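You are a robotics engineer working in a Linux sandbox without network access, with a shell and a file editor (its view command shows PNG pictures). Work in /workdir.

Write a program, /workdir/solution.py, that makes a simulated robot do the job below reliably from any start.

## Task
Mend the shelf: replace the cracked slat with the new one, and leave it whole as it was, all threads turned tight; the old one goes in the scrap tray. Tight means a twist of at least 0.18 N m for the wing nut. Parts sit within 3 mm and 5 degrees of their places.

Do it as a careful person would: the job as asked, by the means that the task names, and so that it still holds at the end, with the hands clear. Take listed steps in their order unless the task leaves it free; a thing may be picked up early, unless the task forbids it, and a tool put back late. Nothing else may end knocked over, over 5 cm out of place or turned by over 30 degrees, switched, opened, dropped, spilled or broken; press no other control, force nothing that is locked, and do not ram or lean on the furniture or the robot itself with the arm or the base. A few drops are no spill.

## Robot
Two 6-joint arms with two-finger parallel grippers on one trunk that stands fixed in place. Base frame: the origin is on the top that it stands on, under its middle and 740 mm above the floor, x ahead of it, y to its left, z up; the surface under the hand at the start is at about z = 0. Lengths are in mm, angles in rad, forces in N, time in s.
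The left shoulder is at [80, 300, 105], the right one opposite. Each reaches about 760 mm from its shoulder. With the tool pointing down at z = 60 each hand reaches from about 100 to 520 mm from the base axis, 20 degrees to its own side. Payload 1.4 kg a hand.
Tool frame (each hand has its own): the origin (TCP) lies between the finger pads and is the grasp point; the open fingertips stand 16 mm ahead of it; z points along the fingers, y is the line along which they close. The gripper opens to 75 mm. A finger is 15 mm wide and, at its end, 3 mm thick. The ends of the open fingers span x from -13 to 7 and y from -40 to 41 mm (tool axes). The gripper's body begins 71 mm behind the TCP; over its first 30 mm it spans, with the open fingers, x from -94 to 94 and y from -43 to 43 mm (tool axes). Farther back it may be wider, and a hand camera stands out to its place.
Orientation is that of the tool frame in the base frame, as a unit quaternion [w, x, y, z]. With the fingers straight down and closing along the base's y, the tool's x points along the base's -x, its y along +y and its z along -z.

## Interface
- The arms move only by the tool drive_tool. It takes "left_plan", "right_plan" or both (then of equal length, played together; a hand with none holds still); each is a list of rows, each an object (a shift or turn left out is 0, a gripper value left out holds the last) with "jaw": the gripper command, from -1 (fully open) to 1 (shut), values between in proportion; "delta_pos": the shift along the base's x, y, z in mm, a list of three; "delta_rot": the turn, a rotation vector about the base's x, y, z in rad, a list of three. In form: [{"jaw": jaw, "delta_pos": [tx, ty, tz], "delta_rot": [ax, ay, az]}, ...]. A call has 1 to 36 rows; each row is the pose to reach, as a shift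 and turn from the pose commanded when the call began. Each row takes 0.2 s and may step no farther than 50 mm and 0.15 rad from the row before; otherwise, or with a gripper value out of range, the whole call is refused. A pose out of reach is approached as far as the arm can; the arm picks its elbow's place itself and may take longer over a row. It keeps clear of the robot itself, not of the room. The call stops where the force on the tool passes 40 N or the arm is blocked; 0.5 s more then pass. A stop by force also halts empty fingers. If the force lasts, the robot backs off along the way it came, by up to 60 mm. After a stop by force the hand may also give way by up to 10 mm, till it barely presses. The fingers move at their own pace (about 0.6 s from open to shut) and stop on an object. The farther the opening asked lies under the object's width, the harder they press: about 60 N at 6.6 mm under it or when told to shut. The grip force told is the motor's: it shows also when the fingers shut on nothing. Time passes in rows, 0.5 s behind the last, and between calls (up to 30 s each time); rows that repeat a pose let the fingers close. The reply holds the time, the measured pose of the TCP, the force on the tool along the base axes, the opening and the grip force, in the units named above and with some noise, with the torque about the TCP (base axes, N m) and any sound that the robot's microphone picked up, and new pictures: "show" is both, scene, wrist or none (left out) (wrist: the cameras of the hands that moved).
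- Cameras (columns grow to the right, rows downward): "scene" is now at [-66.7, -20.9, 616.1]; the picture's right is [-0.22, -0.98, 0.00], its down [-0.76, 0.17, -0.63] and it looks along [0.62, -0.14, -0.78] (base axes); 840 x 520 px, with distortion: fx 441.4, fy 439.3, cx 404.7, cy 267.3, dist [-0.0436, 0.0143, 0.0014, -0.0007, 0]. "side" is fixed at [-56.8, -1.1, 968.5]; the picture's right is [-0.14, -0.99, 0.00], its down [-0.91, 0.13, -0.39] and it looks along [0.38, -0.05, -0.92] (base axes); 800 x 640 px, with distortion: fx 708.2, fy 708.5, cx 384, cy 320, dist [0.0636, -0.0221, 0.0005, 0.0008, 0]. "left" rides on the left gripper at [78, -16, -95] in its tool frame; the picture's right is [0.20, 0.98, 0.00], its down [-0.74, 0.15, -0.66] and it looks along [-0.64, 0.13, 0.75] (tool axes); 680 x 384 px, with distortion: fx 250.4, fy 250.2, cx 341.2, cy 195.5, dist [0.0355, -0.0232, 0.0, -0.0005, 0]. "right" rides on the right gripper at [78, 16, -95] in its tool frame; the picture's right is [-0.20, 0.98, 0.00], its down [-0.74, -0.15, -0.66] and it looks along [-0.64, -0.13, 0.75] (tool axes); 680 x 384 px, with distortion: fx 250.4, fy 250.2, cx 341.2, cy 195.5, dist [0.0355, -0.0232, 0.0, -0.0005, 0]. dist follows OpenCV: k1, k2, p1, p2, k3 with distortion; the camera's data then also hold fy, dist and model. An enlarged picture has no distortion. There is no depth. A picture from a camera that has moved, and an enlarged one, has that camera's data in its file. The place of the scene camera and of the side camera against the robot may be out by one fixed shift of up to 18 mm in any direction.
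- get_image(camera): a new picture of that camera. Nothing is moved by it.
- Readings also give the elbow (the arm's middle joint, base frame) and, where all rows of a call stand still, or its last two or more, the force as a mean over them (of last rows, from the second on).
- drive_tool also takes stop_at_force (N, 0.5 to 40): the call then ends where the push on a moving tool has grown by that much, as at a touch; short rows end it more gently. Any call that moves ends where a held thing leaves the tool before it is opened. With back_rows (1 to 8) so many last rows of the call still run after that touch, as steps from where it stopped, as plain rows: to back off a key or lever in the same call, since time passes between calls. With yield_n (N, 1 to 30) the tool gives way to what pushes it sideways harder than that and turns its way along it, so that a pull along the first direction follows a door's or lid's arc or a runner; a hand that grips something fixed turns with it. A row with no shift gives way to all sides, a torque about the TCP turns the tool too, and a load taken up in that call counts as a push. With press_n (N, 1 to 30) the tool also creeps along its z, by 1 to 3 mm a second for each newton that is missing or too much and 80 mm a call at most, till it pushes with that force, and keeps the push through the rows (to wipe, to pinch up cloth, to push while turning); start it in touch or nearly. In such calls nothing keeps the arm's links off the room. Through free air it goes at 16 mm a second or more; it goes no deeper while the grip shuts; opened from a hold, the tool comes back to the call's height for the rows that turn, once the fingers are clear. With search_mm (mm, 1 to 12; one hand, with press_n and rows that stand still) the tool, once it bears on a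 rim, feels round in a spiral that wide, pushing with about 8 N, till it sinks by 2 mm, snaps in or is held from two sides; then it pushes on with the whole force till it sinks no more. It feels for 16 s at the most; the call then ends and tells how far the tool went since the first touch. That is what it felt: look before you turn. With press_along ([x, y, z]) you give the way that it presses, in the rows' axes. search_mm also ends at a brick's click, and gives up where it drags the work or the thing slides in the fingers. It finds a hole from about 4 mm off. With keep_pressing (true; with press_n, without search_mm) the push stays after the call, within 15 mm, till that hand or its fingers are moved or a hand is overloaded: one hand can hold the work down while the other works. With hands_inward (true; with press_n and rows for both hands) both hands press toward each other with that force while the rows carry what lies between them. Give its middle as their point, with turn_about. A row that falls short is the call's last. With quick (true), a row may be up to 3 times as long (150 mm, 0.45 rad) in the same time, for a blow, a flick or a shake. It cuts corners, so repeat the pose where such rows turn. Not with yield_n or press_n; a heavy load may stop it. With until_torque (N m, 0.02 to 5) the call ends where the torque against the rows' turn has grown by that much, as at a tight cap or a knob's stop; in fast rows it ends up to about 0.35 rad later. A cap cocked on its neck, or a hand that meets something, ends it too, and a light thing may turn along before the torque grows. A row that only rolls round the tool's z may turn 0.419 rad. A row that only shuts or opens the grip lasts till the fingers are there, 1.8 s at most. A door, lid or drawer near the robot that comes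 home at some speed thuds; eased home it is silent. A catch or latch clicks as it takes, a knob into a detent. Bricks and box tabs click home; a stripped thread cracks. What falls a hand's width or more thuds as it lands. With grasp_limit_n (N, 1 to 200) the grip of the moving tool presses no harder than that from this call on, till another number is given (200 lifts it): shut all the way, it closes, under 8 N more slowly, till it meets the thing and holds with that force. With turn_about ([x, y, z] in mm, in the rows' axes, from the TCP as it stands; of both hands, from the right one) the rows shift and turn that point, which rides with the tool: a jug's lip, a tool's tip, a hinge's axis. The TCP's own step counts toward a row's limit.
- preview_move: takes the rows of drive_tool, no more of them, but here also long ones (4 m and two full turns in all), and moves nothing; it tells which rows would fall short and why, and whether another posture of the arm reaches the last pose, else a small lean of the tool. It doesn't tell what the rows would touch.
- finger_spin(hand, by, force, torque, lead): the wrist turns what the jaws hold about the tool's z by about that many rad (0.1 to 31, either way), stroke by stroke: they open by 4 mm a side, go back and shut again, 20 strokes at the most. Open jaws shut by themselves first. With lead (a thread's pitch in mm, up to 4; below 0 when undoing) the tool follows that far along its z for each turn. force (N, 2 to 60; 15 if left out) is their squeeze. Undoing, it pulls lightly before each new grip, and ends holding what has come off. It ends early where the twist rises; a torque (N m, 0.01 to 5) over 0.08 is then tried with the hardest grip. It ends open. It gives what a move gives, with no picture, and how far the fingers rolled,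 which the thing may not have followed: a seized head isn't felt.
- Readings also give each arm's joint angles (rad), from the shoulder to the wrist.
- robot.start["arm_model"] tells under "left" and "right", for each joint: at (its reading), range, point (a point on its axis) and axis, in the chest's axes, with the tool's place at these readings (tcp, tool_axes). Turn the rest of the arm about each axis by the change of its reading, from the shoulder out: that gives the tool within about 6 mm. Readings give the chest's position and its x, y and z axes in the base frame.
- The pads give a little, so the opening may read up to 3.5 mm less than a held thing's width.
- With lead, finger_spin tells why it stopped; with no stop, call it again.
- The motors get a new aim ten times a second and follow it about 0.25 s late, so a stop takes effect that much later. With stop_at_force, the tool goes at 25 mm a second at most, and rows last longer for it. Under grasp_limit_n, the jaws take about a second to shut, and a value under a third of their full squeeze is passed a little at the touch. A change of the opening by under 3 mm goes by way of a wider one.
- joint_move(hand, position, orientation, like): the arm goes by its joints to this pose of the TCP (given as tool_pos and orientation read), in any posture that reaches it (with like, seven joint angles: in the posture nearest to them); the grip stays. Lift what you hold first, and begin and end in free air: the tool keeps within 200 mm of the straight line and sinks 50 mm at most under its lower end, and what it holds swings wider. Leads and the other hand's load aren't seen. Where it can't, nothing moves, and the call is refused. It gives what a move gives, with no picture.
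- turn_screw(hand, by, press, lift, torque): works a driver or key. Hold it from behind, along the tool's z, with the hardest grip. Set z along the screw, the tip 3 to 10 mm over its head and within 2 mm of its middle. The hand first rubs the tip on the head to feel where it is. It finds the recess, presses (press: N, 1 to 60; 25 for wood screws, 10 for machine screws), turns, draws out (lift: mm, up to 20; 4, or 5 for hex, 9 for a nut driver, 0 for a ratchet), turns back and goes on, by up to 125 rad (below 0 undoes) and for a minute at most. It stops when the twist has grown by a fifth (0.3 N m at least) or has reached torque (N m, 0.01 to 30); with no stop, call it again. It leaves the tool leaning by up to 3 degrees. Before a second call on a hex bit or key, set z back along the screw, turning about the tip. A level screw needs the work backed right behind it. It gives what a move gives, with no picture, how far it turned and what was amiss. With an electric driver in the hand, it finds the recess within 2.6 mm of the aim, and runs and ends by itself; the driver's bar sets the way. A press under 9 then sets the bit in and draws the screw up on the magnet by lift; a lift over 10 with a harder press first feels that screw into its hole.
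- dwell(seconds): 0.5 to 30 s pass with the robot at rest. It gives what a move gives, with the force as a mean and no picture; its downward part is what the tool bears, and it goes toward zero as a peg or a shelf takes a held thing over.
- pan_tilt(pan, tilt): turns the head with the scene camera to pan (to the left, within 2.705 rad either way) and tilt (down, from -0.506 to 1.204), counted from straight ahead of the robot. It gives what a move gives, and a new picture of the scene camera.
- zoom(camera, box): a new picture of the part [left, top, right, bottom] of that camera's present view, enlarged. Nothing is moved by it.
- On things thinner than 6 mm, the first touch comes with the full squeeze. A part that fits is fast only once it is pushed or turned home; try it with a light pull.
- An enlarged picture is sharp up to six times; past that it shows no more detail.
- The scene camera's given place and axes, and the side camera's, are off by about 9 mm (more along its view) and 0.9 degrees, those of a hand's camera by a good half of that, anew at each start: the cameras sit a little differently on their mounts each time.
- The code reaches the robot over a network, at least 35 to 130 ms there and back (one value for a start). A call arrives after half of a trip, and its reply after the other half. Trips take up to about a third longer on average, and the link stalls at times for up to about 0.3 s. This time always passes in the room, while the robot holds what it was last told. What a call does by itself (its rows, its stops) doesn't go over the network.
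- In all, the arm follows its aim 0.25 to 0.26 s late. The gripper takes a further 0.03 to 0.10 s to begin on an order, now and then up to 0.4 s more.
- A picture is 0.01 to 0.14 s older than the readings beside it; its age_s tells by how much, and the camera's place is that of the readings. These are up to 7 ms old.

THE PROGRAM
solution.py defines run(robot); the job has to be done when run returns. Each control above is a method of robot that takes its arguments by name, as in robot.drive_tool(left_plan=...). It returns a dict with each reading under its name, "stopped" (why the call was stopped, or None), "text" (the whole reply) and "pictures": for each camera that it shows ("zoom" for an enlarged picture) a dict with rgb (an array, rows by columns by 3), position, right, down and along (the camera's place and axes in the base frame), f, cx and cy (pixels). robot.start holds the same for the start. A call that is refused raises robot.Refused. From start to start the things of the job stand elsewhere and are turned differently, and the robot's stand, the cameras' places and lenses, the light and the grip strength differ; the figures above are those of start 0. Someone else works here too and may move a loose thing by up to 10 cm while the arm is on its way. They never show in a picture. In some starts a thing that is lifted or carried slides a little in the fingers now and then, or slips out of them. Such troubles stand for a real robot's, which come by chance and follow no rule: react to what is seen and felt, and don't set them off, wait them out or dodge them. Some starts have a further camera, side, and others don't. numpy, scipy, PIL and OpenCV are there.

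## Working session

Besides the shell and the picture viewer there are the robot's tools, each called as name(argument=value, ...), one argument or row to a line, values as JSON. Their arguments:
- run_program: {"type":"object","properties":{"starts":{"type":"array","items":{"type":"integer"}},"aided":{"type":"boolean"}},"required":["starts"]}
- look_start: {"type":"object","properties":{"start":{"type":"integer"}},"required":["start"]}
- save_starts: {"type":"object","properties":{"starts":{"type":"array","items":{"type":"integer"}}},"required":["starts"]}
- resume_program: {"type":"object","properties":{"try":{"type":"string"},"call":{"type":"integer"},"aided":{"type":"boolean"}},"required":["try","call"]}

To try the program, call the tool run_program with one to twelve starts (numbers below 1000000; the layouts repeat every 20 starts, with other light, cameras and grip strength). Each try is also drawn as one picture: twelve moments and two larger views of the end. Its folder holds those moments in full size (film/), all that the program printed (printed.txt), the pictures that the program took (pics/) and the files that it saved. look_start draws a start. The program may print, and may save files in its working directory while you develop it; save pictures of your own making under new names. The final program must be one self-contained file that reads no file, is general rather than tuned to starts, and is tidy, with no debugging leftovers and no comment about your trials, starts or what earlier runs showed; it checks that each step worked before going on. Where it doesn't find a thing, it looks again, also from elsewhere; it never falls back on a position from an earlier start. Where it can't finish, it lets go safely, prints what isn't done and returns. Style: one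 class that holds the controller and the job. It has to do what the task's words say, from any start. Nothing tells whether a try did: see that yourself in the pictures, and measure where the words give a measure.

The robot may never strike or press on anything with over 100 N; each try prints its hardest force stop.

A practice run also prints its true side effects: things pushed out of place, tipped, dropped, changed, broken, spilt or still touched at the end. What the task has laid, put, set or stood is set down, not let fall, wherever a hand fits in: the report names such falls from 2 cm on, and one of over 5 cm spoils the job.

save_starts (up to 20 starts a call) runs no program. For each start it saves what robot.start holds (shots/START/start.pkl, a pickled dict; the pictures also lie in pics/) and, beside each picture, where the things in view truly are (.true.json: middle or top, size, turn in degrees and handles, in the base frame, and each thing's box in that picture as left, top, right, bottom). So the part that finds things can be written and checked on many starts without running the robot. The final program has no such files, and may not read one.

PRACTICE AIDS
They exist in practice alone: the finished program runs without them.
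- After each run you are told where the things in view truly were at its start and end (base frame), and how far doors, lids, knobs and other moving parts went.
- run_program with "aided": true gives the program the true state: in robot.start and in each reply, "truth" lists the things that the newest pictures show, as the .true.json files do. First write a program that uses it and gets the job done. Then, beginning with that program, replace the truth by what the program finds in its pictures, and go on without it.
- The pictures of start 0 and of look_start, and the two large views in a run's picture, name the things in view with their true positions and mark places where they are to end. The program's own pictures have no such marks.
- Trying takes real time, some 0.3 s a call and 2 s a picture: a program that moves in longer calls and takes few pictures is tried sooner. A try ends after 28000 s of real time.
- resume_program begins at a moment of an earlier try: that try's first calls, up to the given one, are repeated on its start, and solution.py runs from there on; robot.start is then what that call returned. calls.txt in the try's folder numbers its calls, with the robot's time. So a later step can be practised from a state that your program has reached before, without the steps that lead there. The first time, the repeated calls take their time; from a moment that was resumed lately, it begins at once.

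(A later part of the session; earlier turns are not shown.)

```bash
cd /workdir && cat src/a_geom.py
```

```text
"""Replaces the cracked slat of a slatted shelf.

Lengths are in mm.  Poses are 4 x 4 matrices in the shelf's own frame: the origin is on the table
under its middle, x runs along the slats away from the robot, y along the battens to the left.
"""
from itertools import chain, combinations, islice, product
from types import SimpleNamespace

import cv2
import numpy as np
from numpy.linalg import inv, norm
from scipy.optimize import linprog
from scipy.spatial import ConvexHull
from scipy.spatial.transform import Rotation


# ---------------------------------------------------------------- poses

def rot(vector):
    return Rotation.from_rotvec(vector).as_matrix()


def rotvec(matrix):
    return Rotation.from_matrix(matrix).as_rotvec()


def rot_z(angle):
    return rot([0, 0, angle])


def pose(position=(0, 0, 0), axes=np.eye(3)):
    matrix = np.eye(4)
    matrix[:3, :3], matrix[:3, 3] = axes, position
    return matrix


def apply(matrix, points):
    return np.asarray(points, float) @ matrix[:3, :3].T + matrix[:3, 3]


def nudged(matrix, step):
    """The pose shifted by step[:3] and turned about its own origin by step[3:]."""
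    return pose(matrix[:3, 3] + step[:3], rot(step[3:]) @ matrix[:3, :3])


def step_between(start, end):
    return np.r_[end[:3, 3] - start[:3, 3], rotvec(end[:3, :3] @ start[:3, :3].T)]


def raised(matrix, height):
    return pose((0, 0, height)) @ matrix


def yaw_of(matrix):
    return np.arctan2(matrix[1, 0] - matrix[0, 1], matrix[0, 0] + matrix[1, 1])


def tilt_of(matrix):
    return np.arccos(np.clip(matrix[2, 2], -1, 1))


def levelled(matrix, height=0.0):
    return pose((*matrix[:2, 3], height), rot_z(yaw_of(matrix)))


def pivoted(matrix, point, turn):
    """The pose turned about a point by a rotation vector."""
    return pose(point, rot(turn)) @ pose(-point) @ matrix


def wrap(angle, period=2 * np.pi):
    return (angle + period / 2) % period - period / 2


def unit(vectors):
    return vectors / (norm(vectors, axis=-1, keepdims=True) + 1e-12)


def spread(shift, degrees, axes=np.eye(3)):
    """Covariance of a pose from its standard deviations along and about the given axes."""
    sigma = np.r_[np.broadcast_to(shift, 3), np.radians(np.broadcast_to(degrees, 3))]
    turn = np.kron(np.eye(2), axes)
    return turn @ np.diag(sigma ** 2) @ turn.T


# ---------------------------------------------------------------- shapes

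def solid(corners, colour):
    """A convex solid: its face planes, and a point on every millimetre of its edges."""
    corners = np.array(corners, float)
    hull = ConvexHull(corners)
    planes = []
    for plane in hull.equations:
        if all(plane[:3] @ known[:3] < 1 - 1e-9 for known in planes):
            planes.append(plane)
    planes = np.array(planes)
    on_face = np.abs(corners @ planes[:, :3].T + planes[:, 3]) < 1e-4
    points, tangents, faces, numbers = [], [], [], []
    for a, b in combinations(hull.vertices, 2):
        shared = np.flatnonzero(on_face[a] & on_face[b])
        if len(shared) >= 2:
            edge = corners[b] - corners[a]
            count = max(1, int(norm(edge)))
            points.append(corners[a] + np.outer((np.arange(count) + 0.5) / count, edge))
            tangents.append(np.tile(unit(edge), (count, 1)))
            faces.append(np.tile(shared[:2], (count, 1)))
            numbers.append(np.arange(count) - count // 2)
    faces = np.vstack(faces)
    return SimpleNamespace(
        planes=planes, points=np.vstack(points), tangents=np.vstack(tangents), faces=faces,
        numbers=np.concatenate(numbers), colour=np.array(colour, float), shiny=colour is STEEL,
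        sharp=(planes[faces[:, 0], :3] * planes[faces[:, 1], :3]).sum(1) < 0.6,
        low=corners.min(0), high=corners.max(0))


def block(xs, ys, zs, colour):
    return solid(list(product(xs, ys, zs)), colour)


def drum(x, y, radius, zs, colour, sides=24):
    angles = np.arange(sides) * 2 * np.pi / sides
    return solid([(x + radius * np.cos(a), y + radius * np.sin(a), z) for a in angles for z in zs], colour)


def body(shape, where, **facts):
    return SimpleNamespace(shape=shape, pose=where, **facts)


def sized_body(shape, where, **facts):
    """A body with points on its edges, and its size: half its length, half its width and its height."""
    return body(shape, where, size=np.max([piece.high for piece in shape], axis=0),
                points=np.vstack([piece.points[::3] for piece in shape]), **facts)


def underside(thing, where):
    return apply(where, thing.points)[:, 2].min()


def distance_to(things, points):
    """The least level distance from the points to the ground that the things cover."""
    beyond = [np.abs(apply(inv(levelled(thing.pose)), points)[:, :2]) - thing.size[:2] for thing in things]
    return norm(np.maximum(beyond, 0), axis=2).min()


GREY, SHADE, BLACK, STEEL, RED = (135, 138, 133), (95, 97, 93), (42, 42, 42), (150, 148, 142), (175, 50, 42)
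PINE, OLD_PINE, BEECH, WALNUT, OAK = (200, 155, 88), (138, 126, 100), (180, 120, 70), (112, 62, 44), (160, 118, 64)
SIDES = (-1, 1)

STUD_X, DOWEL_Y, SLAT_YS = 94.0, 138.0, (-99.0, -33.0, 33.0, 99.0)
TRAY_Z, POCKET_Z, RAIL_Z, DOWEL_Z, BATTEN_Z, COLLAR_Z, STUD_Z = 4.0, 20.0, 32.0, 42.0, 46.0, 54.0, 63.0
THREAD_Z, PITCH = 61.4, 1.25
BACK_X, RIGHT_Y, ZENITH = 140.0, -530.0, np.array([0, 0, 1e5])


def frame_shape():
    shape = []
    walls = np.r_[-160, np.add.outer(SLAT_YS, (-22.6, 22.6)).ravel(), 160].reshape(-1, 2)
    for s in SIDES:
        shape += [block((s * 80, s * 110), (-160, 160), (0, POCKET_Z), WALNUT),
                  block((s * 104, s * 110), (-160, 160), (POCKET_Z, RAIL_Z), WALNUT),
                  block((-80, 80), (s * 140, s * 160), (0, RAIL_Z), WALNUT),
                  block((s * 111, s * 129), (-70, 70), (0, 12), OAK),
                  block((-50, 50), (s * 161, s * 179), (0, 12), OAK),
                  drum(s * STUD_X, 0, 4, (RAIL_Z, STUD_Z), STEEL, 16)]
        shape += [block((s * 80, s * 104), ys, (POCKET_Z, RAIL_Z), WALNUT) for ys in walls]
        shape += [drum(s * STUD_X, t * DOWEL_Y, 3, (RAIL_Z, DOWEL_Z), PINE, 12) for t in SIDES]
    return shape


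def nut_shape():
    outline = [(7.2, 1.5), (13, 3.2), (20.5, 12.3), (20.5, 18.2), (17, 21.2), (12.3, 20.3), (7.2, 11.3)]
    wings = [solid([(x, s * y, z) for x in (-1.6, 1.6) for y, z in outline], STEEL) for s in SIDES]
    return [drum(0, 0, 8.4, (0, 11.2), STEEL), drum(0, 0, 4.35, (11, 11.25), STEEL, 16)] + wings


def finger_shape(side):
    """A finger of the shut gripper; each section gives z, then the span in x and the span in y."""
    sections = [(16, (-5.5, 4.2), (0.8, 2.4)), (13.2, (-6.5, 7), (0, 2.85)), (-12.5, (-26, 6.9), (0.45, 7.4)),
                (-48, (-58.8, 7.6), (3, 21.8)), (-60, (-67, 6.5), (3.2, 24))]
    rings = [[(x, side * y, z) for x in xs for y in ys] for z, xs, ys in sections]
    return [solid(a + b, BLACK) for a, b in zip(rings, rings[1:])]


TABLE = [block((-900, 900), (-900, 900), (-10, 0), GREY), block((-80, 80), (-140, 140), (-1, 0.02), SHADE)]
FRAME = frame_shape()
SLAT = [block((-103.5, 103.5), (-22, 22), (0, 12), PINE)]
OLD_SLAT = [block((-103.5, 103.5), (-22, 22), (0, 12), OLD_PINE)]
BATTEN = [block((-14, 14), (-152, 152), (0, 14), BEECH)] + [
    drum(0, y, radius, (13, 14.05), np.multiply(BEECH, 0.35), 16) for y, radius in ((-DOWEL_Y, 3.8), (0, 4.8), (DOWEL_Y, 3.8))]
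COLLAR = [drum(0, 0, 12, (0, 8), BLACK, 32)]
NUT = nut_shape()
TRAY = [block((-132, 132), (-57, 57), (0, TRAY_Z), RED)] + [wall for s in SIDES for wall in (
    block((-125, 125), (s * 57, s * 60), (0, 35), RED), block((s * 132, s * 135), (-50, 50), (0, 35), RED))]
FINGERS = {side: finger_shape(side) for side in SIDES}
PALM = [block((-90, 4), (-45, 45), (-90, -60), BLACK)]
HOUSING = [block((-94, 94), (-45, 45), (-110, -71), BLACK)]
LEAFLET = [solid([(x, s * 230, z) for x, z in ((-85, 0), (105, 0), (105, 265)) for s in SIDES], GREY)]
POST = [drum(0, 0, 56, (0, 600), BLACK, 8)]
MOUNT = [block((-38, 38), (-103, 103), (0, 4), BLACK), drum(0, 0, 42, (0, 150), BLACK, 8)]
LINK = [drum(0, 0, 36, (-30, 30), BLACK, 8)]


def cast(eye, rays, bodies):
    """What each ray meets first: its distance, its shaded colour and the body's number."""
    depth, owner = np.full(len(rays), np.inf), np.full(len(rays), -1)
    colour = np.tile(np.array(GREY, float), (len(rays), 1))
    for number, thing in enumerate(bodies):
        origin, local = apply(inv(thing.pose), eye), rays @ thing.pose[:3, :3] + 1e-12
        for part in thing.shape:
            low, high = (part.low - origin) / local, (part.high - origin) / local
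            enter = np.minimum(low, high).max(1)
            near = np.flatnonzero((enter <= np.maximum(low, high).min(1)) & (enter < depth))
            slope = local[near] @ part.planes[:, :3].T + 1e-15
            reach = -(part.planes[:, :3] @ origin + part.planes[:, 3]) / slope
            entries = np.where(slope < 0, reach, -np.inf)
            enter, face = entries.max(1), entries.argmax(1)
            met = (enter > 0) & (enter < np.where(slope > 0, reach, np.inf).min(1)) & (enter < depth[near])
            upward = part.planes[face[met], :3] @ thing.pose[2, :3]
            depth[near[met]], owner[near[met]] = enter[met], number
            colour[near[met]] = np.outer(0.58 + 0.42 * np.maximum(upward, 0), part.colour)
    return depth, colour, owner


# ---------------------------------------------------------------- pictures

def view_of(picture):
    """A picture with its lens, and the camera's pose as the robot tells it."""
    left, _, right = np.linalg.svd(np.column_stack([picture[axis] for axis in ("right", "down", "along")]))
    rgb = np.asarray(picture["rgb"], np.float32)
    return SimpleNamespace(
        rgb=cv2.GaussianBlur(rgb, (0, 0), 0.8), pose=pose(picture["position"], left @ right),
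        focal=np.array([picture["f"], picture.get("fy", picture["f"])]), dist=picture.get("dist"),
        centre=np.array([picture["cx"], picture["cy"]]), size=np.array(rgb.shape[1::-1]))


def project(view, points):
    local = (np.asarray(points, float) - view.pose[:3, 3]) @ view.pose[:3, :3]
    depth = np.maximum(local[..., 2], 1.0)
    x, y = local[..., 0] / depth, local[..., 1] / depth
    if view.dist is not None:
        k1, k2, p1, p2, k3 = view.dist
        r2 = np.minimum(x * x + y * y, 3.0)
        gain = 1 + r2 * (k1 + r2 * (k2 + r2 * k3)) + np.clip(2 * p1 * y + 2 * p2 * x, -0.1, 0.1)
        x, y = x * gain + p2 * r2, y * gain + p1 * r2
    return np.stack([x, y], -1) * view.focal + view.centre


def rays_through(view, pixels):
    flat = (np.asarray(pixels, float).reshape(-1, 2) - view.centre) / view.focal
    if view.dist is not None and len(flat):
        flat = cv2.undistortPoints(flat[:, None], np.eye(3), np.asarray(view.dist, float))[:, 0]
    return unit(np.c_[flat, np.ones(len(flat))]) @ view.pose[:3, :3].T


def normals(view, points, tangents):
    """The directions in the picture across edges that run through the points along the tangents."""
    return unit(project(view, points + 0.1 * tangents) - project(view, points))[..., ::-1] * (-1, 1)


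def blur_scale(view, point):
    """By what factor a near or enlarged view widens the small misses of a model at a point."""
    return max(1.0, round(0.8 * view.focal[0] / norm(point - view.pose[:3, 3])) / 2)


def in_picture(view, pixels, margin=3):
    return ((pixels > margin) & (pixels < view.size - 1 - margin)).all(-1)


def sample(image, pixels):
    pixels = np.clip(pixels, -1e4, 1e4).astype(np.float32)
    return cv2.remap(image, pixels[..., 0], pixels[..., 1], cv2.INTER_LINEAR, borderMode=cv2.BORDER_REPLICATE)


def tint(rgb):
    """Warmth, redness and (weighted less) brightness, on a log scale so that the light cancels out."""
    r, g, b = np.moveaxis(np.log(np.asarray(rgb, np.float32) + 8), -1, 0)
    return np.stack([r - b, 1.5 * (r - g) - 0.5 * (r - b), 0.15 * (r + g + b)], -1)


def hue(rgb):
    return tint(rgb)[..., :2] * (1, 1.7)


def visible_edges(view, subjects, others, spacing=6.0):
    """Points on the subjects' edges that show in the view, with their tangents and expected contrast.

    Steel mirrors what is round it, so its contrast is not known: it is given as zero.
    """
    eye, rows = view.pose[:3, 3], []
    for thing in subjects:
        origin = apply(inv(thing.pose), eye)
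        for part in thing.shape:
            facing = (part.planes[:, :3] @ origin + part.planes[:, 3] > 0)[part.faces].sum(1)
            shown = (facing == 1) | ((facing == 2) & part.sharp)
            rows.append((apply(thing.pose, part.points[shown]), part.tangents[shown] @ thing.pose[:3, :3].T,
                         part.numbers[shown], np.full(shown.sum(), part.shiny)))
    points, tangents, numbers, shiny = (np.concatenate(column) for column in zip(*rows))
    pixels = project(view, points)
    along = project(view, points + tangents) - pixels
    stride = 2 ** np.clip(np.round(np.log2(spacing / (norm(along, axis=1) + 1e-6))), 0, 6).astype(int)
    keep = in_picture(view, pixels) & (numbers % stride == 0) & ((points - eye) @ view.pose[:3, 2] > 20)
    points, tangents, pixels, shiny = points[keep], tangents[keep], pixels[keep], shiny[keep]
    across = unit(along[keep])[:, ::-1] * (-1, 1)
    rays = np.vstack([unit(points - eye), rays_through(view, pixels + 1.5 * across), rays_through(view, pixels - 1.5 * across)])
    depth, colour, _ = cast(eye, rays, subjects + others)
    _, ahead, behind = np.split(tint(colour), 3)
    contrast = (ahead - behind) * ~shiny[:, None]
    keep = (depth[:len(points)] > norm(points - eye, axis=1) - np.where(shiny, 0.03, 0.7)) & (shiny | (norm(contrast, axis=1) > 0.12))
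    return points[keep], tangents[keep], contrast[keep]


def clearness(contrast):
    """How surely edges of that contrast show in a picture."""
    return np.where(contrast.any(1), np.minimum(norm(contrast, axis=1), 0.7), 0.4)


def change_along(change, contrast):
    """The part of each change of tint that goes the expected way."""
    return np.where(contrast.any(-1), (change * unit(contrast)).sum(-1), norm(change, axis=-1))


def match_edges(view, pixels, across, contrast, reach):
    """How far across each expected edge the picture has one of that kind, and whether it has any."""
    offsets = np.arange(-2 * reach - 6, 2 * reach + 7) / 2
    strip = sample(view.rgb, pixels[:, None] + offsets[:, None] * across[:, None])
    tints = tint(strip)
    change, offsets = tints[:, 2:] - tints[:, :-2], offsets[1:-1]
    likeness = np.maximum(change_along(unit(change), contrast[:, None]), 0)
    strength = norm(change, axis=2) * likeness ** 2
    slope = norm(strip[:, 2:] - strip[:, :-2], axis=2)
    peak = (slope >= np.roll(slope, 1, 1)) & (slope > np.roll(slope, -1, 1)) & (np.abs(offsets) <= reach)
    score = peak * np.sqrt(strength) * np.exp(-0.7 * (offsets / reach) ** 2)
    row, best = np.arange(len(pixels)), np.clip(score.argmax(1), 1, len(offsets) - 2)
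    before, at, after = slope[row, best - 1], slope[row, best], slope[row, best + 1]
    fraction = np.clip(0.5 * (before - after) / (before - 2 * at + after - 1e-6), -0.5, 0.5)
    return offsets[best] + 0.5 * fraction, peak[row, best] & (strength[row, best] > 0.025) & (at > 3)


def fit_edges(view, subjects, others, pivot, prior, start=np.zeros(6), reaches=(8, 5, 3, 2), spacing=6.0):
    """The rigid step about the pivot that lays the subjects' edges on those of the picture.

    With it come the share of all edges that agree, and the share of those that run across the length.
    """
    move = nudged(pose(pivot), start) @ pose(-pivot)
    points, tangents, contrast = visible_edges(view, [body(s.shape, move @ s.pose) for s in subjects], others, spacing)
    if len(points) < 8:
        return SimpleNamespace(step=np.zeros(6), information=np.zeros((6, 6)), share=0.0, ends=0.0, count=0)
    arms, tangents = apply(inv(move), points) - pivot, tangents @ move[:3, :3]
    step, stiffness = start.copy(), inv(prior)
    for reach in reaches:
        points = pivot + step[:3] + arms @ rot(step[3:]).T
        pixels, across = project(view, points), normals(view, points, tangents @ rot(step[3:]).T)
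        offset, found = match_edges(view, pixels, across, contrast, reach)
        targets = pixels + offset[:, None] * across
        by_shift = np.stack([((project(view, points + 0.01 * e) - pixels) * across).sum(1) / 0.01 for e in np.eye(3)], 1)
        slopes = np.c_[by_shift, np.cross(points - pivot - step[:3], by_shift)]
        for scale in reach * np.array([0.6, 0.4, 0.3, 0.25, 0.25]):
            miss = ((targets - project(view, pivot + step[:3] + arms @ rot(step[3:]).T)) * across).sum(1)
            weight = found / (1 + (miss / scale) ** 2) ** 1.5 / (2 * scale) ** 2
            information = (slopes * weight[:, None]).T @ slopes
            step = step + np.linalg.solve(information + stiffness, slopes.T @ (weight * miss) - stiffness @ step)
    agree = found & (np.abs(miss) < 0.5 * reaches[-1])
    weight, lengthwise = clearness(contrast) ** 2, np.linalg.svd(tangents, full_matrices=False)[2][0]
    crosswise = weight * (np.abs(tangents @ lengthwise) < 0.6)
    return SimpleNamespace(step=step, information=information, count=int(agree.sum()),
                           share=agree @ weight / weight.sum(), ends=agree @ crosswise / (crosswise.sum() + 0.5))


def search_edges(view, subjects, others, pivot, prior, tries=900):
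    """Likely steps of the subjects within a wide prior, best first, found by an annealed random search."""
    points, tangents, contrast = visible_edges(view, subjects, others)
    if len(points) < 8:
        return [np.zeros(6)]
    chance, root = np.random.default_rng(0), np.linalg.cholesky(prior)
    chosen = np.argsort(-clearness(contrast) * chance.uniform(0.2, 1, len(points)))[:350]
    arms, tangents, contrast = points[chosen] - pivot, tangents[chosen], contrast[chosen]
    tints, best = tint(view.rgb), np.zeros((1, 6))
    for width, span in ((1.1, 9), (0.45, 7), (0.25, 5), (0.14, 3.5), (0.08, 2.5), (0.04, 2)):
        count = tries * (3 if len(best) == 1 else 1)
        draws = best[chance.integers(len(best), size=count)] + width * chance.normal(size=(count, 6))
        draws[:len(best)] = best
        steps = draws @ root.T
        turns = rot(steps[:, 3:]).transpose(0, 2, 1)
        moved = pivot + steps[:, None, :3] + arms @ turns
        pixels, across = project(view, moved), span * normals(view, moved, tangents @ turns)
        blurred = cv2.GaussianBlur(tints, (0, 0), span / 2)
        change = change_along(sample(blurred, pixels + across) - sample(blurred, pixels - across), contrast)
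        match = np.where(in_picture(view, pixels), np.tanh(change / 0.25), 0.3).mean(1)
        ranked = draws[np.argsort(0.002 * (draws ** 2).sum(1) - match)[:150]]
        crowded = np.tril(norm(ranked[:, None] - ranked, axis=2) < 3 * width, -1).sum(1)
        best = ranked[crowded < 3][:24]
    return list(best[:12:4] @ root.T)


def best_fit(view, subjects, others, pivot, prior, wide):
    """Fits the subjects' edges, after a search of the whole prior if it is wide."""
    starts = search_edges(view, subjects, others, pivot, prior) if wide else [np.zeros(6)]
    scale = blur_scale(view, pivot)
    fits = [fit_edges(view, subjects, others, pivot, prior, start, scale * np.array([10, 6, 4, 3])) for start in starts]
    rough = max(fits, key=lambda fit: fit.count * fit.share)
    return fit_edges(view, subjects, others, pivot, prior, rough.step, scale * np.array([4, 3, 2.5]))


def fit_shape(view, shape, guess, others, prior, wide=False):
    """Fits one shape near a guessed pose."""
    fit = best_fit(view, [body(shape, guess)], others, guess[:3, 3], prior, wide)
    fit.pose = nudged(guess, fit.step)
    return fit


def ends_agree(view, part, where, others):
    """Whether the colour changes as it should across each end of a long part that is in the view."""
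    half, axis, eye = part.size.max(), part.size.argmax(), view.pose[:3, 3]
    local = np.tile((7, 7, part.size[2]), (4, 1))
    local[:, axis] = np.outer(SIDES, (half - 14, half + 16)).ravel()
    points = apply(where, local)
    pixels = project(view, points).reshape(2, 2, 2)
    colours = sample(view.rgb, pixels), cast(eye, unit(points - eye), [body(part.shape, where)] + others)[1].reshape(2, 2, 3)
    seen, expected = (np.diff(hue(pairs), axis=1)[in_picture(view, pixels).all(1), 0] for pairs in colours)
    contrast = norm(expected, axis=1)
    return ((contrast < 0.28) | (change_along(seen, expected) > 0.3 * contrast)).all()


def fit_ends(view, part, fit, others, prior):
    """Slides the fit of a long part along its length if its ends are not where it has them, and show well elsewhere."""
    if ends_agree(view, part, fit.pose, others):
        return fit
    axis = np.r_[fit.pose[:3, part.size.argmax()], 0, 0, 0]
    slid = [fit_shape(view, part.shape, nudged(fit.pose, axis * shift), others, prior + 16 * np.outer(axis, axis))
            for shift in range(-104, 105, 8)]
    slid = [option for option in slid if ends_agree(view, part, option.pose, others)]
    return max([fit] + slid, key=lambda option: option.ends + option.share + 0.2 * (option is fit))


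def grid(centre, half, cell, height):
    axes = [np.arange(c - h, c + h + cell / 2, cell) for c, h in zip(centre, half)]
    return np.stack(np.meshgrid(*axes, [height], indexing="ij"), -1)[:, :, 0]


def top_view(view, points, surface, others):
    """The picture's colours at a grid of points, and whether each is seen with nothing but the surface behind it."""
    pixels, eye = project(view, points), view.pose[:3, 3]
    owner = cast(eye, unit(points.reshape(-1, 3) - eye), [surface] + others)[2].reshape(points.shape[:2])
    return sample(view.rgb, pixels), in_picture(view, pixels) & (owner == 0) & ((points - eye) @ view.pose[:3, 2] > 20)


def find_flat(view, bodies, size, region, yaws, others, cell=4.0):
    """Where in a region (centre, half size) of the table a flat thing's colours match best: a score and a pose."""
    points = grid(*region, cell, size[2])
    rgb, seen = top_view(view, points, body(TABLE, pose()), others)
    best = 0.0, pose()
    if not seen.any():
        return best
    hues = hue(rgb)
    hues = (hues - np.percentile(hues[seen], 30, axis=0)) * seen[..., None]
    radius = cell * np.ceil(norm(size[:2]) / cell)
    offsets = grid((0, 0), (radius, radius), cell, size[2])

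    def summed(image, weights):
        return cv2.filter2D(np.float32(image), -1, np.float32(weights), borderType=cv2.BORDER_CONSTANT)

    for yaw in yaws:
        local = offsets @ rot_z(yaw)
        inside = (np.abs(local[..., :2]) <= size[:2]).all(-1)
        colours = cast(ZENITH, unit(local.reshape(-1, 3) - ZENITH), bodies)[1].reshape(local.shape)
        pattern = hue(colours) * inside[..., None]
        power = (pattern ** 2).sum(-1)
        match = summed(hues[..., 0], pattern[..., 0]) + summed(hues[..., 1], pattern[..., 1])
        score = 2 * match / (summed((hues ** 2).sum(-1), inside) + 0.7 * summed(seen, power) + 0.3 * power.sum())
        score += 0.015 * (norm(points[..., :2] - region[0], axis=2) < 12)
        if score.max() > best[0]:
            best = score.max(), pose(points.reshape(-1, 3)[score.argmax()] * (1, 1, 0), rot_z(yaw))
    return best


def strange_spots(view, bodies, height):
    """Points at a height over the bodies round which the picture has the most edges that they do not explain."""
    tints = tint(view.rgb)
    edges = np.clip(norm(np.concatenate(np.gradient(tints, axis=(0, 1)), axis=2), axis=2) / 0.05 - 0.6, 0, 1)
    for pixel in project(view, visible_edges(view, bodies, [], 3)[0]):
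        cv2.circle(edges, tuple(pixel.round().astype(int).tolist()), 4, 0, -1)
    energy = cv2.GaussianBlur(edges, (0, 0), 9)
    rows, columns = np.nonzero((energy == cv2.dilate(energy, np.ones((31, 31)))) & (energy > 0.02))
    rays = rays_through(view, np.c_[columns, rows])
    points = view.pose[:3, 3] + rays * np.minimum(cast(view.pose[:3, 3], rays, bodies)[0], 1e4)[:, None]
    near = (points[:, 2] < STUD_Z + 1) & (norm(points - view.pose[:3, 3], axis=1) < 380)
    best = np.flatnonzero(near)[np.argsort(-energy[rows, columns][near])]
    return points[best] + rays[best] * height / rays[best, 2:]


def stands_out(view, thing, others, least):
    """Whether at least that share of a thing's edges would not be there without it, and the picture bears these out."""
    points, tangents, contrast = visible_edges(view, [thing], others, 2)
    pixels, known = project(view, points), project(view, visible_edges(view, others, [], 2)[0])
    novel = norm(pixels[:, None] - known, axis=2).min(1, initial=np.inf) > 2.5
    reach, weight = 2.5 * blur_scale(view, thing.pose[:3, 3]), novel * clearness(contrast) ** 2
    offset, found = match_edges(view, pixels, normals(view, points, tangents), contrast, reach)
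    return novel.mean() > least and (found & (np.abs(offset) < reach / 2)) @ weight > 0.25 * weight.sum()


def crack_share(view, slat, others):
    """The share of a slat's top that thin dark lines cover."""
    rgb, seen = top_view(view, apply(slat.pose, grid((0, 0), (74, 19), 0.5, 12)), slat, others)
    light, seen = np.log(rgb.sum(-1) + 24), cv2.erode(np.uint8(seen), np.ones((21, 21))) > 0
    dark = cv2.morphologyEx(light, cv2.MORPH_BLACKHAT, np.ones((1, 11)), borderType=cv2.BORDER_REPLICATE) > 0.15
    return (dark & seen)[:, 6:-6].sum() / seen.size
```

```bash
cd /workdir && cat src/b_ctrl.py src/f_job.py
```

```text
# ---------------------------------------------------------------- the controller and the job

DOWN = np.diag([-1.0, 1.0, -1.0])
OPEN, WING_GAP, SLACK, PAD = 75.0, 58.0, 15.0, 12.0
TIGHT, ATTEMPTS, LEAST_ROOM, SNAGS, SHORT = 0.18, 8, 0.07, 10, "fell short"
STATIONS = [(-60, 60, 135, -30), (0, 40, 115, -95), (-60, 0, 105, 10), (-40, 130, 135, -60), (-100, 30, 125, -10), (0, -30, 115, -70)]
LEANS, TIPPING_LEANS, TOPPLING = np.radians([10, 15, 20, 25, 30]), np.radians([12, 0, 24, -9, 35, -18, -27]), 0.9
JOINTS, LEVERS = [0, 1, 3, 4, 5, 6], np.array([1, 1, 1, 100, 100, 100])
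ROCKING = np.array([0.012, 0.009, -0.009, -0.012, -0.012, 0.012])
ERROR_SIGMA = np.r_[[0.03] * 6, 15, 15, 4, 0.01, 0.015, 0.02, 0.015, 0.01, 0.02, [1.0] * 3, [0.006] * 3]
PLAY_SIGMA = np.r_[0.7, 0.7, 0.5, [0.0025] * 3]


class Setback(Exception):
    """A step did not work."""


def hand_axes(yaw, lean):
    """The tool pointing down, leaning towards its camera about the line of closing, then turned by yaw."""
    return rot_z(yaw) @ rot([0, -lean, 0]) @ DOWN


def holds(width, yaws, points):
    """Ways to grip a part across a width: the hand's yaw (degrees) and the place of its pads, on the part."""
    return [SimpleNamespace(width=width, yaw=np.radians(yaw), point=np.array(point, float)) for point in points for yaw in yaws]


def hand_at(point, yaw, lean):
    return pose(point, hand_axes(yaw, lean)) @ pose((0, 0, -PAD))


HUB_HOLDS, WING_HOLDS = holds(16, (67.5, -67.5, 112.5, -112.5), [(0, 0, 7)]), holds(41, (0, 180), [(0, 0, 14)])
HALF_TURNS, ANY_TURNS = np.radians([0, 180]), np.radians(np.arange(0, 360, 45))
ON_SIDE = rot([0, np.pi / 2, 0])

# How a batten can rest beside its stud, on the slats, the cleat or the table: its x, its z and its roll.
BESIDE_STUD = [(57, 32, 0), (76, 39, 1.57), (127, 12, 0), (128, 19, 0.4), (137, 10, 0.25), (140, 9, 0.55), (136, 16, 0.9), (141, 7, 1.57)]

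# A part counts as seen when a share of its edges shows: "likely" where it is expected, "sure" elsewhere.
# A dropped part may have tumbled: then it lies in one of its "tumbles", and its "side_holds" serve to grip it.
KINDS = {
    "slat": dict(shape=SLAT, small=False, likely=0.38, sure=0.56, turns=HALF_TURNS,
                 holds=holds(44, (0, 180), [(x, 0, 7) for x in (0, -35, 35, -70, 70)]), tumbles=[]),
    "batten": dict(shape=BATTEN, small=False, likely=0.38, sure=0.58, turns=HALF_TURNS,
                   holds=holds(28, (90, -90), [(0, y, 8) for y in (0, -35, 35, -80, 80)]), tumbles=[ON_SIDE],
                   side_holds=holds(14, (90, -90), [(0, y, 7) for y in (0, -35, 35, -80, 80)])),
    "collar": dict(shape=COLLAR, small=True, likely=0.45, sure=0.72, turns=ANY_TURNS,
                   holds=holds(23.5, range(0, 360, 45), [(0, 0, 5.3)]), tumbles=[ON_SIDE],
                   side_holds=holds(23.5, (0, 180), [(0, 0, 4)]) + holds(8, (90, -90), [(0, 0, 4)])),
    "wing nut": dict(shape=NUT, small=True, likely=0.62, sure=0.72, turns=ANY_TURNS, holds=HUB_HOLDS,
                     tumbles=[ON_SIDE @ rot_z(roll) for roll in (-0.33, 0, 0.33)] + [rot([0, 2.165, 0])],
                     side_holds=holds(40, (0, 180), [(0, 0, 15)]) + holds(13, (90, -90), [(0, 0, 6)])),
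    "scrap tray": dict(shape=TRAY, small=False, sure=0.33)}


def new_part(name, home):
    return sized_body(where=pose(home), name=name, home=pose(home), seated=False, trapped=False,
                      trail=[], failed_holds=[], **KINDS[name])


def tumbled(part, where=None):
    return bool(part.tumbles) and tilt_of(part.pose if where is None else where) > (0.6 if part.small else np.pi / 4)


def rolled(batten, where, angle):
    """A batten's pose turned about the line through its middle."""
    return pivoted(where, apply(where, (0, 0, batten.size[2] / 2)), where[:3, 1] * angle)


def squared(part, grip):
    """A part's pose in the hand as the pads leave it: centred between them and, if it is long, flat against them."""
    if not part.small:
        across = grip[:3, np.abs(grip[1, :3]).argmax()]
        grip = pivoted(grip, np.array([0, 0, PAD]), unit(np.cross(across, (0, across[1], 0))) * np.arccos(min(abs(across[1]), 1)))
    return pose((0, -apply(grip, (0, 0, part.size[2] / 2))[1], 0)) @ grip


def leant(part, where, hand, angle):
    """The pose of a batten that the hand holds by its flat sides, rolled up towards its edge.  Other poses stay as they are."""
    if part.shape is not BATTEN or abs(hand[2, 1]) < 0.8:
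        return where
    end = rolled(part, where, angle * np.sign(hand[0, 2]))
    return raised(end, underside(part, where) - underside(part, end))


def berth(on, offset, rim=0.0, slack=15.0, snug=False):
    """Where a part is to lie: its pose on another thing, the height of what it must clear, and how exactly."""
    return SimpleNamespace(on=on, offset=offset, rim=rim, slack=slack, snug=snug)


class ShelfMender:
    def __init__(self, robot):
        self.robot, self.readings = robot, dict(robot.start)
        self.base, self.head = pose(), pose()
        self.frame, self.table = sized_body(FRAME, pose()), body(TABLE, pose())
        self.slats = [new_part("slat", (0, y, POCKET_Z)) for y in SLAT_YS]
        self.battens = [new_part("batten", (s * STUD_X, 0, RAIL_Z)) for s in SIDES]
        self.collars = [new_part("collar", (s * STUD_X, 0, BATTEN_Z)) for s in SIDES]
        self.nuts = [new_part("wing nut", (s * STUD_X, 0, COLLAR_Z)) for s in SIDES]
        self.parts = self.slats + self.battens + self.collars + self.nuts
        for part in self.slats + self.battens + self.collars:
            part.seated = True
        self.arms = [self.make_arm(name) for name in ("right", "left")]
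        self.working = self.arms[0]
        self.old_slat = self.new_slat = self.tray = self.scrap = None
        self.fixtures, self.bookings = [], []

    # ------------------------------------------------------------ kinematics

    def make_arm(self, name):
        model = self.readings["arm_model"][name]
        chest = np.array(self.readings["chest position"])
        points, axes = np.array(model["point"])[JOINTS] + chest, np.array(model["axis"])[JOINTS]
        tool = pose(model["tcp"] + chest, np.transpose(model["tool_axes"]))
        wrist = points[5] + axes[5] * ((points[4] - points[5]) @ axes[5])
        arm = SimpleNamespace(
            name=name, foot=np.r_[points[0, :2], points[1, 2]], wrist=apply(inv(tool), wrist),
            links=[norm((points[1] - points[0])[:2]), *norm(np.diff([*points[1:4], wrist], axis=0), axis=1)],
            signs=np.sign(axes[range(6), [2, 1, 1, 1, 0, 2]]), errors=np.zeros(len(ERROR_SIGMA) + 6),
            doubt=np.diag(np.r_[ERROR_SIGMA, PLAY_SIGMA] ** 2), held=None, grip=None, first_grip=None, gap=OPEN, ready=False)
        ends = arm.signs[:, None] * (np.array(model["range"])[JOINTS] - np.array(model["at"])[JOINTS, None])
        arm.limits = np.sort(self.posture(arm, tool).angles[:, None] + ends, axis=1)
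        arm.aim = arm.last_look = arm.rest = self.reading(arm)
        arm.lens = view_of(self.readings["pictures"][name])
        arm.mount = inv(arm.aim) @ arm.lens.pose
        return arm

    def posture(self, arm, reading):
        """The joint angles, joint places and Jacobian that go with a tool pose as the motors read it."""
        tool = inv(self.base) @ reading
        offset, upper, fore, drop = arm.links
        wrist = apply(tool, arm.wrist) - arm.foot
        swing = np.arctan2(wrist[1], wrist[0])
        pitch, sway, roll = Rotation.from_matrix(rot_z(-swing) @ tool[:3, :3] @ DOWN).as_euler("YXZ")
        wrist = np.array([norm(wrist[:2]), 0, wrist[2]])
        knuckle = wrist + drop * np.array([np.sin(pitch), 0, np.cos(pitch)])
        span = np.hypot(knuckle[0] - offset, knuckle[2])
        bend = np.arccos(np.clip((span ** 2 - upper ** 2 - fore ** 2) / (2 * upper * fore), -1, 1))
        raising = np.arctan2(knuckle[0] - offset, knuckle[2]) - np.arctan2(fore * np.sin(bend), upper + fore * np.cos(bend))
        elbow = (offset + upper * np.sin(raising), 0, upper * np.cos(raising))
        plane = self.base @ pose(arm.foot, rot_z(swing))
        places = apply(plane, [(0, 0, 0), (offset, 0, 0), elbow, knuckle, wrist, wrist])
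        axes = np.array([(0, 0, 1), *[(0, 1, 0)] * 3, (np.cos(pitch), 0, -np.sin(pitch))]) @ plane[:3, :3].T
        axes = np.vstack([axes, -reading[:3, 2]])
        return SimpleNamespace(angles=np.array([swing, raising, bend, pitch - raising - bend, sway, roll]), places=places,
                               axes=axes, jacobian=np.c_[np.cross(axes, reading[:3, 3] - places), axes].T)

    def room(self, arm, target):
        """The least margin (rad) of the joints to their ends, the elbow to straight or the wall, and the hand to the robot."""
        reading = self.reading_for(arm, target, 1)
        posture, hand = self.posture(arm, reading), apply(inv(self.base) @ reading, [(0, 0, PAD), arm.mount[:3, 3], (-44, 0, -90)])
        to_foot = norm(hand - np.clip(hand, arm.foot * (1, 1, 0), arm.foot), axis=1) - (90, 97, 143)
        to_post = norm(hand[:, :2], axis=1) - (98, 48, 0)
        return min(*(posture.angles - arm.limits[:, 0]), *(arm.limits[:, 1] - posture.angles), 0.5 * (posture.angles[2] - 0.25),
                   (posture.places[2, 1] - RIGHT_Y) / arm.links[1], *to_foot / 100, *to_post / 100)

    def error_terms(self, arm, reading):
        """How joint offsets, the stand's place, sag, the tool's seat and play each move the tool."""
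        posture, tool = self.posture(arm, reading), reading[:3, 3]
        stand = np.r_[np.cross(np.eye(3), tool - posture.places[0]).T, np.eye(3)]
        moments = np.cross(apply(reading, (-40, 0, -110)) - posture.places, (0, 0, -1))
        sag = posture.jacobian * (moments * posture.axes).sum(1) / 250
        return np.c_[posture.jacobian, np.eye(6)[:, :3], stand, sag[:, [1, 2, 4]], np.kron(np.eye(2), reading[:3, :3]), np.eye(6)]

    def reading(self, arm):
        w, x, y, z = self.readings[arm.name + "_orientation"]
        return self.base @ pose(self.readings[arm.name + "_tool_pos"], Rotation.from_quat([x, y, z, w]).as_matrix())

    def corrected(self, arm, reading):
        return nudged(reading, self.error_terms(arm, reading) @ arm.errors)

    def tool(self, arm):
        """Where the tool truly is, as far as is known."""
        return self.corrected(arm, self.reading(arm))

    def aimed(self, arm):
        """Where the tool would truly come to rest if nothing held it."""
        return self.corrected(arm, arm.aim)

    def reading_for(self, arm, target, rounds=3):
        reading = target
        for _ in range(rounds):
            reading = nudged(target, -self.error_terms(arm, reading) @ arm.errors)
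        return reading

    def opening(self, arm):
        return self.readings[arm.name + "_finger_gap"]

    def torque(self, arm):
        """The torque against a clockwise turn about the vertical."""
        return self.readings[arm.name + "_wrist_torque"][2]

    # ------------------------------------------------------------ moving

    def send(self, arm, aims, gap=None, **options):
        """Plays poses, given as the motors should read them, as rows.  Returns why the robot stopped, if it did."""
        arm.gap = arm.gap if gap is None else gap
        jaw = float(np.clip(1 - 2 * arm.gap / OPEN, -1, 1))
        for first in range(0, len(aims), 36):
            batch = aims[first:first + 36]
            steps = [step_between(arm.aim, aim).reshape(2, 3) @ self.base[:3, :3] for aim in batch]
            plan = [{"jaw": jaw, "delta_pos": shift.tolist(), "delta_rot": turn.tolist()} for shift, turn in steps]
            self.readings.update(self.robot.drive_tool(**{arm.name + "_plan": plan}, **options))
            short = "short" in self.readings["text"] or norm(step_between(batch[-1], self.reading(arm)) * LEVERS) > 35
            stopped = self.readings["stopped"] or (SHORT if short else None)
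            arm.aim = self.reading(arm) if stopped else batch[-1]
            if arm.held is not None:
                self.follow_held(arm, stopped or "")
            if stopped:
                return stopped
        return None

    def follow_held(self, arm, stopped):
        """Keeps the held part's pose up with the hand, and checks that it is still there."""
        part = arm.held
        part.trail, part.pose = [part.pose], self.tool(arm) @ arm.grip
        if "left the tool" in stopped or self.opening(arm) < arm.width - 4:
            arm.held = None
            raise Setback(f"the {part.name} slipped out of the fingers")

    def path(self, arm, targets, pace=30.0, turning=0.14):
        """Rows that lead through true tool poses in straight lines."""
        aims = [arm.aim]
        for target in targets:
            start = aims[-1]
            step = step_between(start, self.reading_for(arm, target))
            count = int(max(norm(step[:3]) / pace, norm(step[3:]) / turning)) + 1
            aims += [nudged(start, step * (k + 1) / count) for k in range(count)]
        return aims[1:]

    def shiver(self, arm, aim):
        """Rows that rock every joint less and less, so that friction leaves it where it is aimed."""
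        swing = self.posture(arm, aim).jacobian @ ROCKING
        return [nudged(aim, swing * share) for share in (1, -1, 0.85, -0.8, 0.7, -0.6, 0.5, -0.4, 0.2, 0)]

    def settle(self, arm, targets=(), pace=30.0, **options):
        """Moves through the targets and lets the joints come to rest free of friction."""
        aims = self.path(arm, targets, pace) or [arm.aim]
        return self.send(arm, aims + self.shiver(arm, aims[-1]), **options)

    def reach(self, arm, target, tolerance=1.6, pace=30.0, **options):
        """Brings the tool to a pose in free air."""
        for _ in range(3):
            stopped = self.settle(arm, self.swing(arm, self.aimed(arm), target), pace, **options)
            arm.aim = nudged(arm.aim, 0.7 * step_between(arm.aim, self.reading(arm)))
            miss = step_between(self.tool(arm), target)
            if stopped or max(norm(miss[:3]), 100 * norm(miss[3:])) < tolerance:
                break
        return stopped

    def eased(self, arm, target, least=0.04):
        """The pose with the tool leaning and turning towards the arm's foot as little as the joints allow, its load kept up."""
        bearing = self.bearing(arm, target[:3, 3])
        way = np.sign(wrap(bearing - yaw_of(target[:3, :3] @ DOWN)))
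        turns = sorted(product([0], np.arange(-14, 7) * 0.05, way * np.arange(7) * 0.1), key=norm)
        options = (nudged(target, np.r_[0, 0, 0, rot_z(bearing) @ turn]) for turn in turns)
        if arm.held is not None:
            options = (raised(option, max(0, BATTEN_Z + 4 - underside(arm.held, option @ arm.grip))) for option in options)
        return next((option for option in options if self.room(arm, option) > least), target)

    def outside(self, arm, target):
        """The pose moved out from the arm's foot and from the head's post, if it is too near to pass them."""
        for centre, radius in ((arm.foot, 195), ((0, 0, 0), 135)):
            offset = (target[:3, 3] - apply(self.base, centre)) * (1, 1, 0)
            target = pose(unit(offset) * max(0, radius - norm(offset))) @ target
        return target

    def bearing(self, arm, point):
        x, y, _ = point - apply(self.base, arm.foot)
        return np.arctan2(y, x)

    def turn_between(self, arm, start, end):
        """The change of yaw from one tool pose to another, the way round that the wrist allows."""
        bearings = [self.bearing(arm, tool[:3, 3]) for tool in (start, end)]
        first, last = (bearing + wrap(yaw_of(tool[:3, :3] @ DOWN) - bearing) for bearing, tool in zip(bearings, (start, end)))
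        return last - first

    def swing(self, arm, start, end):
        """Poses on the way from one tool pose to another."""
        spin = np.r_[0, 0, 0, 0, 0, self.turn_between(arm, start, end)]
        rest = step_between(start, nudged(end, -spin))
        count = int(max(norm(rest[:3]) / 56, (abs(spin[5]) + norm(rest[3:])) / 0.26)) + 1
        return [nudged(nudged(start, rest * share), spin * share) for share in np.arange(1, count + 1) / count]

    def route(self, arm, target, height):
        """Poses that lead up, across and down.  On a long way the hand keeps clear of what stands behind the shelf."""
        stops = start, end = [raised(tool, max(0, height - tool[2, 3])) for tool in (self.aimed(arm), target)]
        if norm(step_between(start, end) * (1, 1, 0, 50, 50, 50)) > 80:
            stops[1:1] = [pose((min(0, -15 - tool[0, 3]), np.clip(other[1, 3] - tool[1, 3], -40, 40), 0)) @ tool
                          for tool, other in ((start, end), (end, start))]
        between = [self.outside(arm, tool) for a, b in zip(stops, stops[1:]) for tool in self.swing(arm, a, b)]
        return [self.eased(arm, start), *(self.eased(arm, tool, 0.1) for tool in between[:-1]), self.eased(arm, end), self.eased(arm, target)]

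    def travel(self, arm, target, height=112.0, **options):
        """Goes over everything on the table to a pose; if something stops the arm, it tries again, higher."""
        for _ in range(3):
            stopped = self.settle(arm, self.route(arm, target, height), **options)
            arm.aim = self.reading(arm)
            if not stopped or norm(step_between(self.tool(arm), target) * LEVERS) < 20:
                return
            height += 30 * (stopped != SHORT)
        raise Setback(f"the {arm.name} arm is blocked")

    def ease(self, arm, targets):
        """Moves slowly, the joints rocking so that friction does not pull the tool off its line."""
        aims = self.path(arm, targets, 2.0, 0.1)
        rocked = [self.shiver(arm, aim)[4 + k % 2] for k, aim in enumerate(aims[::-1])][::-1]
        return self.send(arm, rocked + self.shiver(arm, aims[-1])[5:])

    # ------------------------------------------------------------ the job

    def find_shelf(self):
        """Finds the shelf in an overview, and from then on reckons in its frame."""
        marks = self.landmarks()
        for view in chain([view_of(self.robot.start["pictures"]["scene"])], self.overviews()):
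            score, guess = find_flat(view, marks, (135, 185, 36), ((380, 0), (300, 500)), np.radians(np.arange(-30, 31, 5)), [])
            moved = [body(mark.shape, guess @ mark.pose) for mark in marks]
            fit = best_fit(view, moved, [], guess[:3, 3], spread(12, 2), True)
            if score > 0.5 and fit.share > 0.35:
                break
        else:
            raise Setback("the shelf is not to be found")
        shelf = nudged(guess, fit.step)
        self.head, self.base = inv(shelf), inv(pose(shelf[:3, 3] * (1, 1, 0), rot_z(yaw_of(shelf))))
        self.fixtures = [sized_body(LEAFLET, pose((BACK_X + 105, 0, 0))), sized_body(POST, self.base)]
        for arm in self.arms:
            self.fixtures.append(sized_body(MOUNT, self.base @ pose(arm.foot * (1, 1, 0))))
            arm.aim = arm.last_look = self.reading(arm)
            foot, side = apply(self.base, arm.foot), np.sign(arm.foot[1])
            bearing = side * np.arcsin(np.clip((390 - side * foot[1]) / 280, 0, 0.9))
            arm.rest = hand_at(foot * (1, 1, 0) + rot_z(bearing) @ (280, 0, 125), bearing, 0.15)

    def find_cracked_slat(self):
        """Finds the slat with a crack in the views of one hand or, failing that, of both."""
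        shares = np.zeros(len(self.slats))
        for arm in sorted(self.arms, key=lambda a: norm(apply(self.base, a.foot))):
            self.engage(arm)
            for view in arm.views:
                shares += [crack_share(view, slat, self.scenery([slat]) + view.hand) for slat in self.slats]
            second, first = np.sort(shares)[-2:]
            if first > 0.01 + 2 * second:
                self.old_slat = self.slats[shares.argmax()]
                self.old_slat.shape, self.old_slat.name = OLD_SLAT, "cracked slat"
                return
        raise Setback("no slat shows a crack")

    def find_loose(self, name, home):
        part = new_part(name, home)
        self.search(part)
        self.parts.append(part)
        return part

    def survey(self):
        """Finds all things, plans the work on the nuts, and books room on the table for the long parts."""
        self.find_shelf()
        self.withdraw()
        self.find_cracked_slat()
        self.tray = self.find_loose("scrap tray", (0, 0, 0))
        self.new_slat = self.find_loose("slat", self.old_slat.home[:3, 3])
        self.slats = [self.new_slat if slat is self.old_slat else slat for slat in self.slats]
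        for nut in self.nuts:
            nut.plan = self.plan_turning(nut)
        self.scrap = berth(self.tray, pose((0, 0, TRAY_Z)), rim=self.tray.size[2] + 6, slack=45)
        self.bookings = [sized_body(SLAT, self.goal_of(self.plan_stage(self.old_slat, self.scrap)[1]), part=self.old_slat)]
        for batten in self.battens[::-1]:
            self.bookings += [sized_body(BATTEN, spot, part=batten) for spot in islice(self.parking(batten), 1)]

    def take_apart(self):
        """Takes off the nuts, collars and battens, as far as they are on, and parks them on the table."""
        for part in self.nuts + self.collars + self.battens:
            if not part.trapped:
                if part.shape is NUT:
                    self.unscrew(part, part.plan)
                self.set_aside(part)

    def scrap_old_slat(self):
        """Lays the cracked slat in the tray.  If it falls in and cannot be taken up again, it stays there."""
        try:
            if not self.lies_in(self.old_slat, self.scrap):
                self.bring(self.old_slat, self.scrap)
        except Setback:
            if not self.lies_in(self.old_slat, self.scrap):
                raise

    def fish_out(self):
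        """Takes out one slat after another until what has fallen between them can be picked up."""
        for part in self.nuts + self.collars:
            places = [part.pose]
            while part.trapped:
                try:
                    self.search(part, places if any(slat.seated for slat in self.slats) else None)
                    self.set_aside(part)
                    part.trapped = False
                except Setback:
                    seated = [slat for slat in self.slats if slat.seated]
                    if not seated:
                        raise
                    slat = min(seated, key=lambda s: norm(s.pose[:3, 3] - part.pose[:3, 3]))
                    self.set_aside(slat)
                    places = [part.pose, slat.home]

    def seat(self, part):
        if not part.seated:
            self.bring(part, self.seat_of(part))
            part.pose, part.seated = part.home, True

    def put_in_slats(self):
        for slat in self.slats:
            self.seat(slat)

    def put_back_battens_and_collars(self):
        for part in self.battens[::-1] + self.collars[::-1]:
            self.seat(part)

    def fasten(self, nut):
        """Screws a nut on tight; whenever that goes wrong, it is taken off and laid aside for a new start."""
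        for _ in range(ATTEMPTS):
            self.set_aside(nut)
            try:
                self.start_nut(nut, nut.plan)
                return self.tighten(nut, nut.plan)
            except Setback as setback:
                print(f"Starting again: {setback}.")
                self.empty_hand()
                self.search(nut)
                self.unscrew(nut, nut.plan)
        raise Setback("a wing nut does not go on")

    def fasten_nuts(self):
        for nut in self.nuts[::-1]:
            self.fasten(nut)

    def mend(self):
        """Does the steps in turn.  If a part falls between the slats, the shelf is opened again to get it out."""
        steps = [("finding the things", self.survey),
                 ("taking off the wing nuts, collars and battens", self.take_apart),
                 ("laying the cracked slat in the scrap tray", self.scrap_old_slat),
                 ("picking up what fell into the frame", self.fish_out),
                 ("putting in the new slat", self.put_in_slats),
                 ("putting back the battens and collars", self.put_back_battens_and_collars),
                 ("tightening the wing nuts", self.fasten_nuts),
                 ("taking the hands clear", self.withdraw)]
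        done, reopenings = 0, 3
        while done < len(steps):
            try:
                steps[done][1]()
                done += 1
            except (Setback, self.robot.Refused, ValueError) as reason:
                for part in self.nuts + self.collars:
                    part.trapped = (np.abs(part.pose[:2, 3]) < (80, 140)).all()
                if not (reopenings and any(part.trapped for part in self.parts)):
                    print(f"Stopped: {reason}.  Not done: {'; '.join(name for name, _ in steps[done:])}.")
                    return self.stand_down()
                print(f"Opening the shelf: {reason}.")
                done, reopenings = 1, reopenings - 1
        return print("The shelf is mended.")

    def stand_down(self):
        try:
            self.empty_hand()
            self.withdraw()
        except (Setback, self.robot.Refused) as reason:
            print(f"The hands are not clear: {reason}.")


def run(robot):
    ShelfMender(robot).mend()
```

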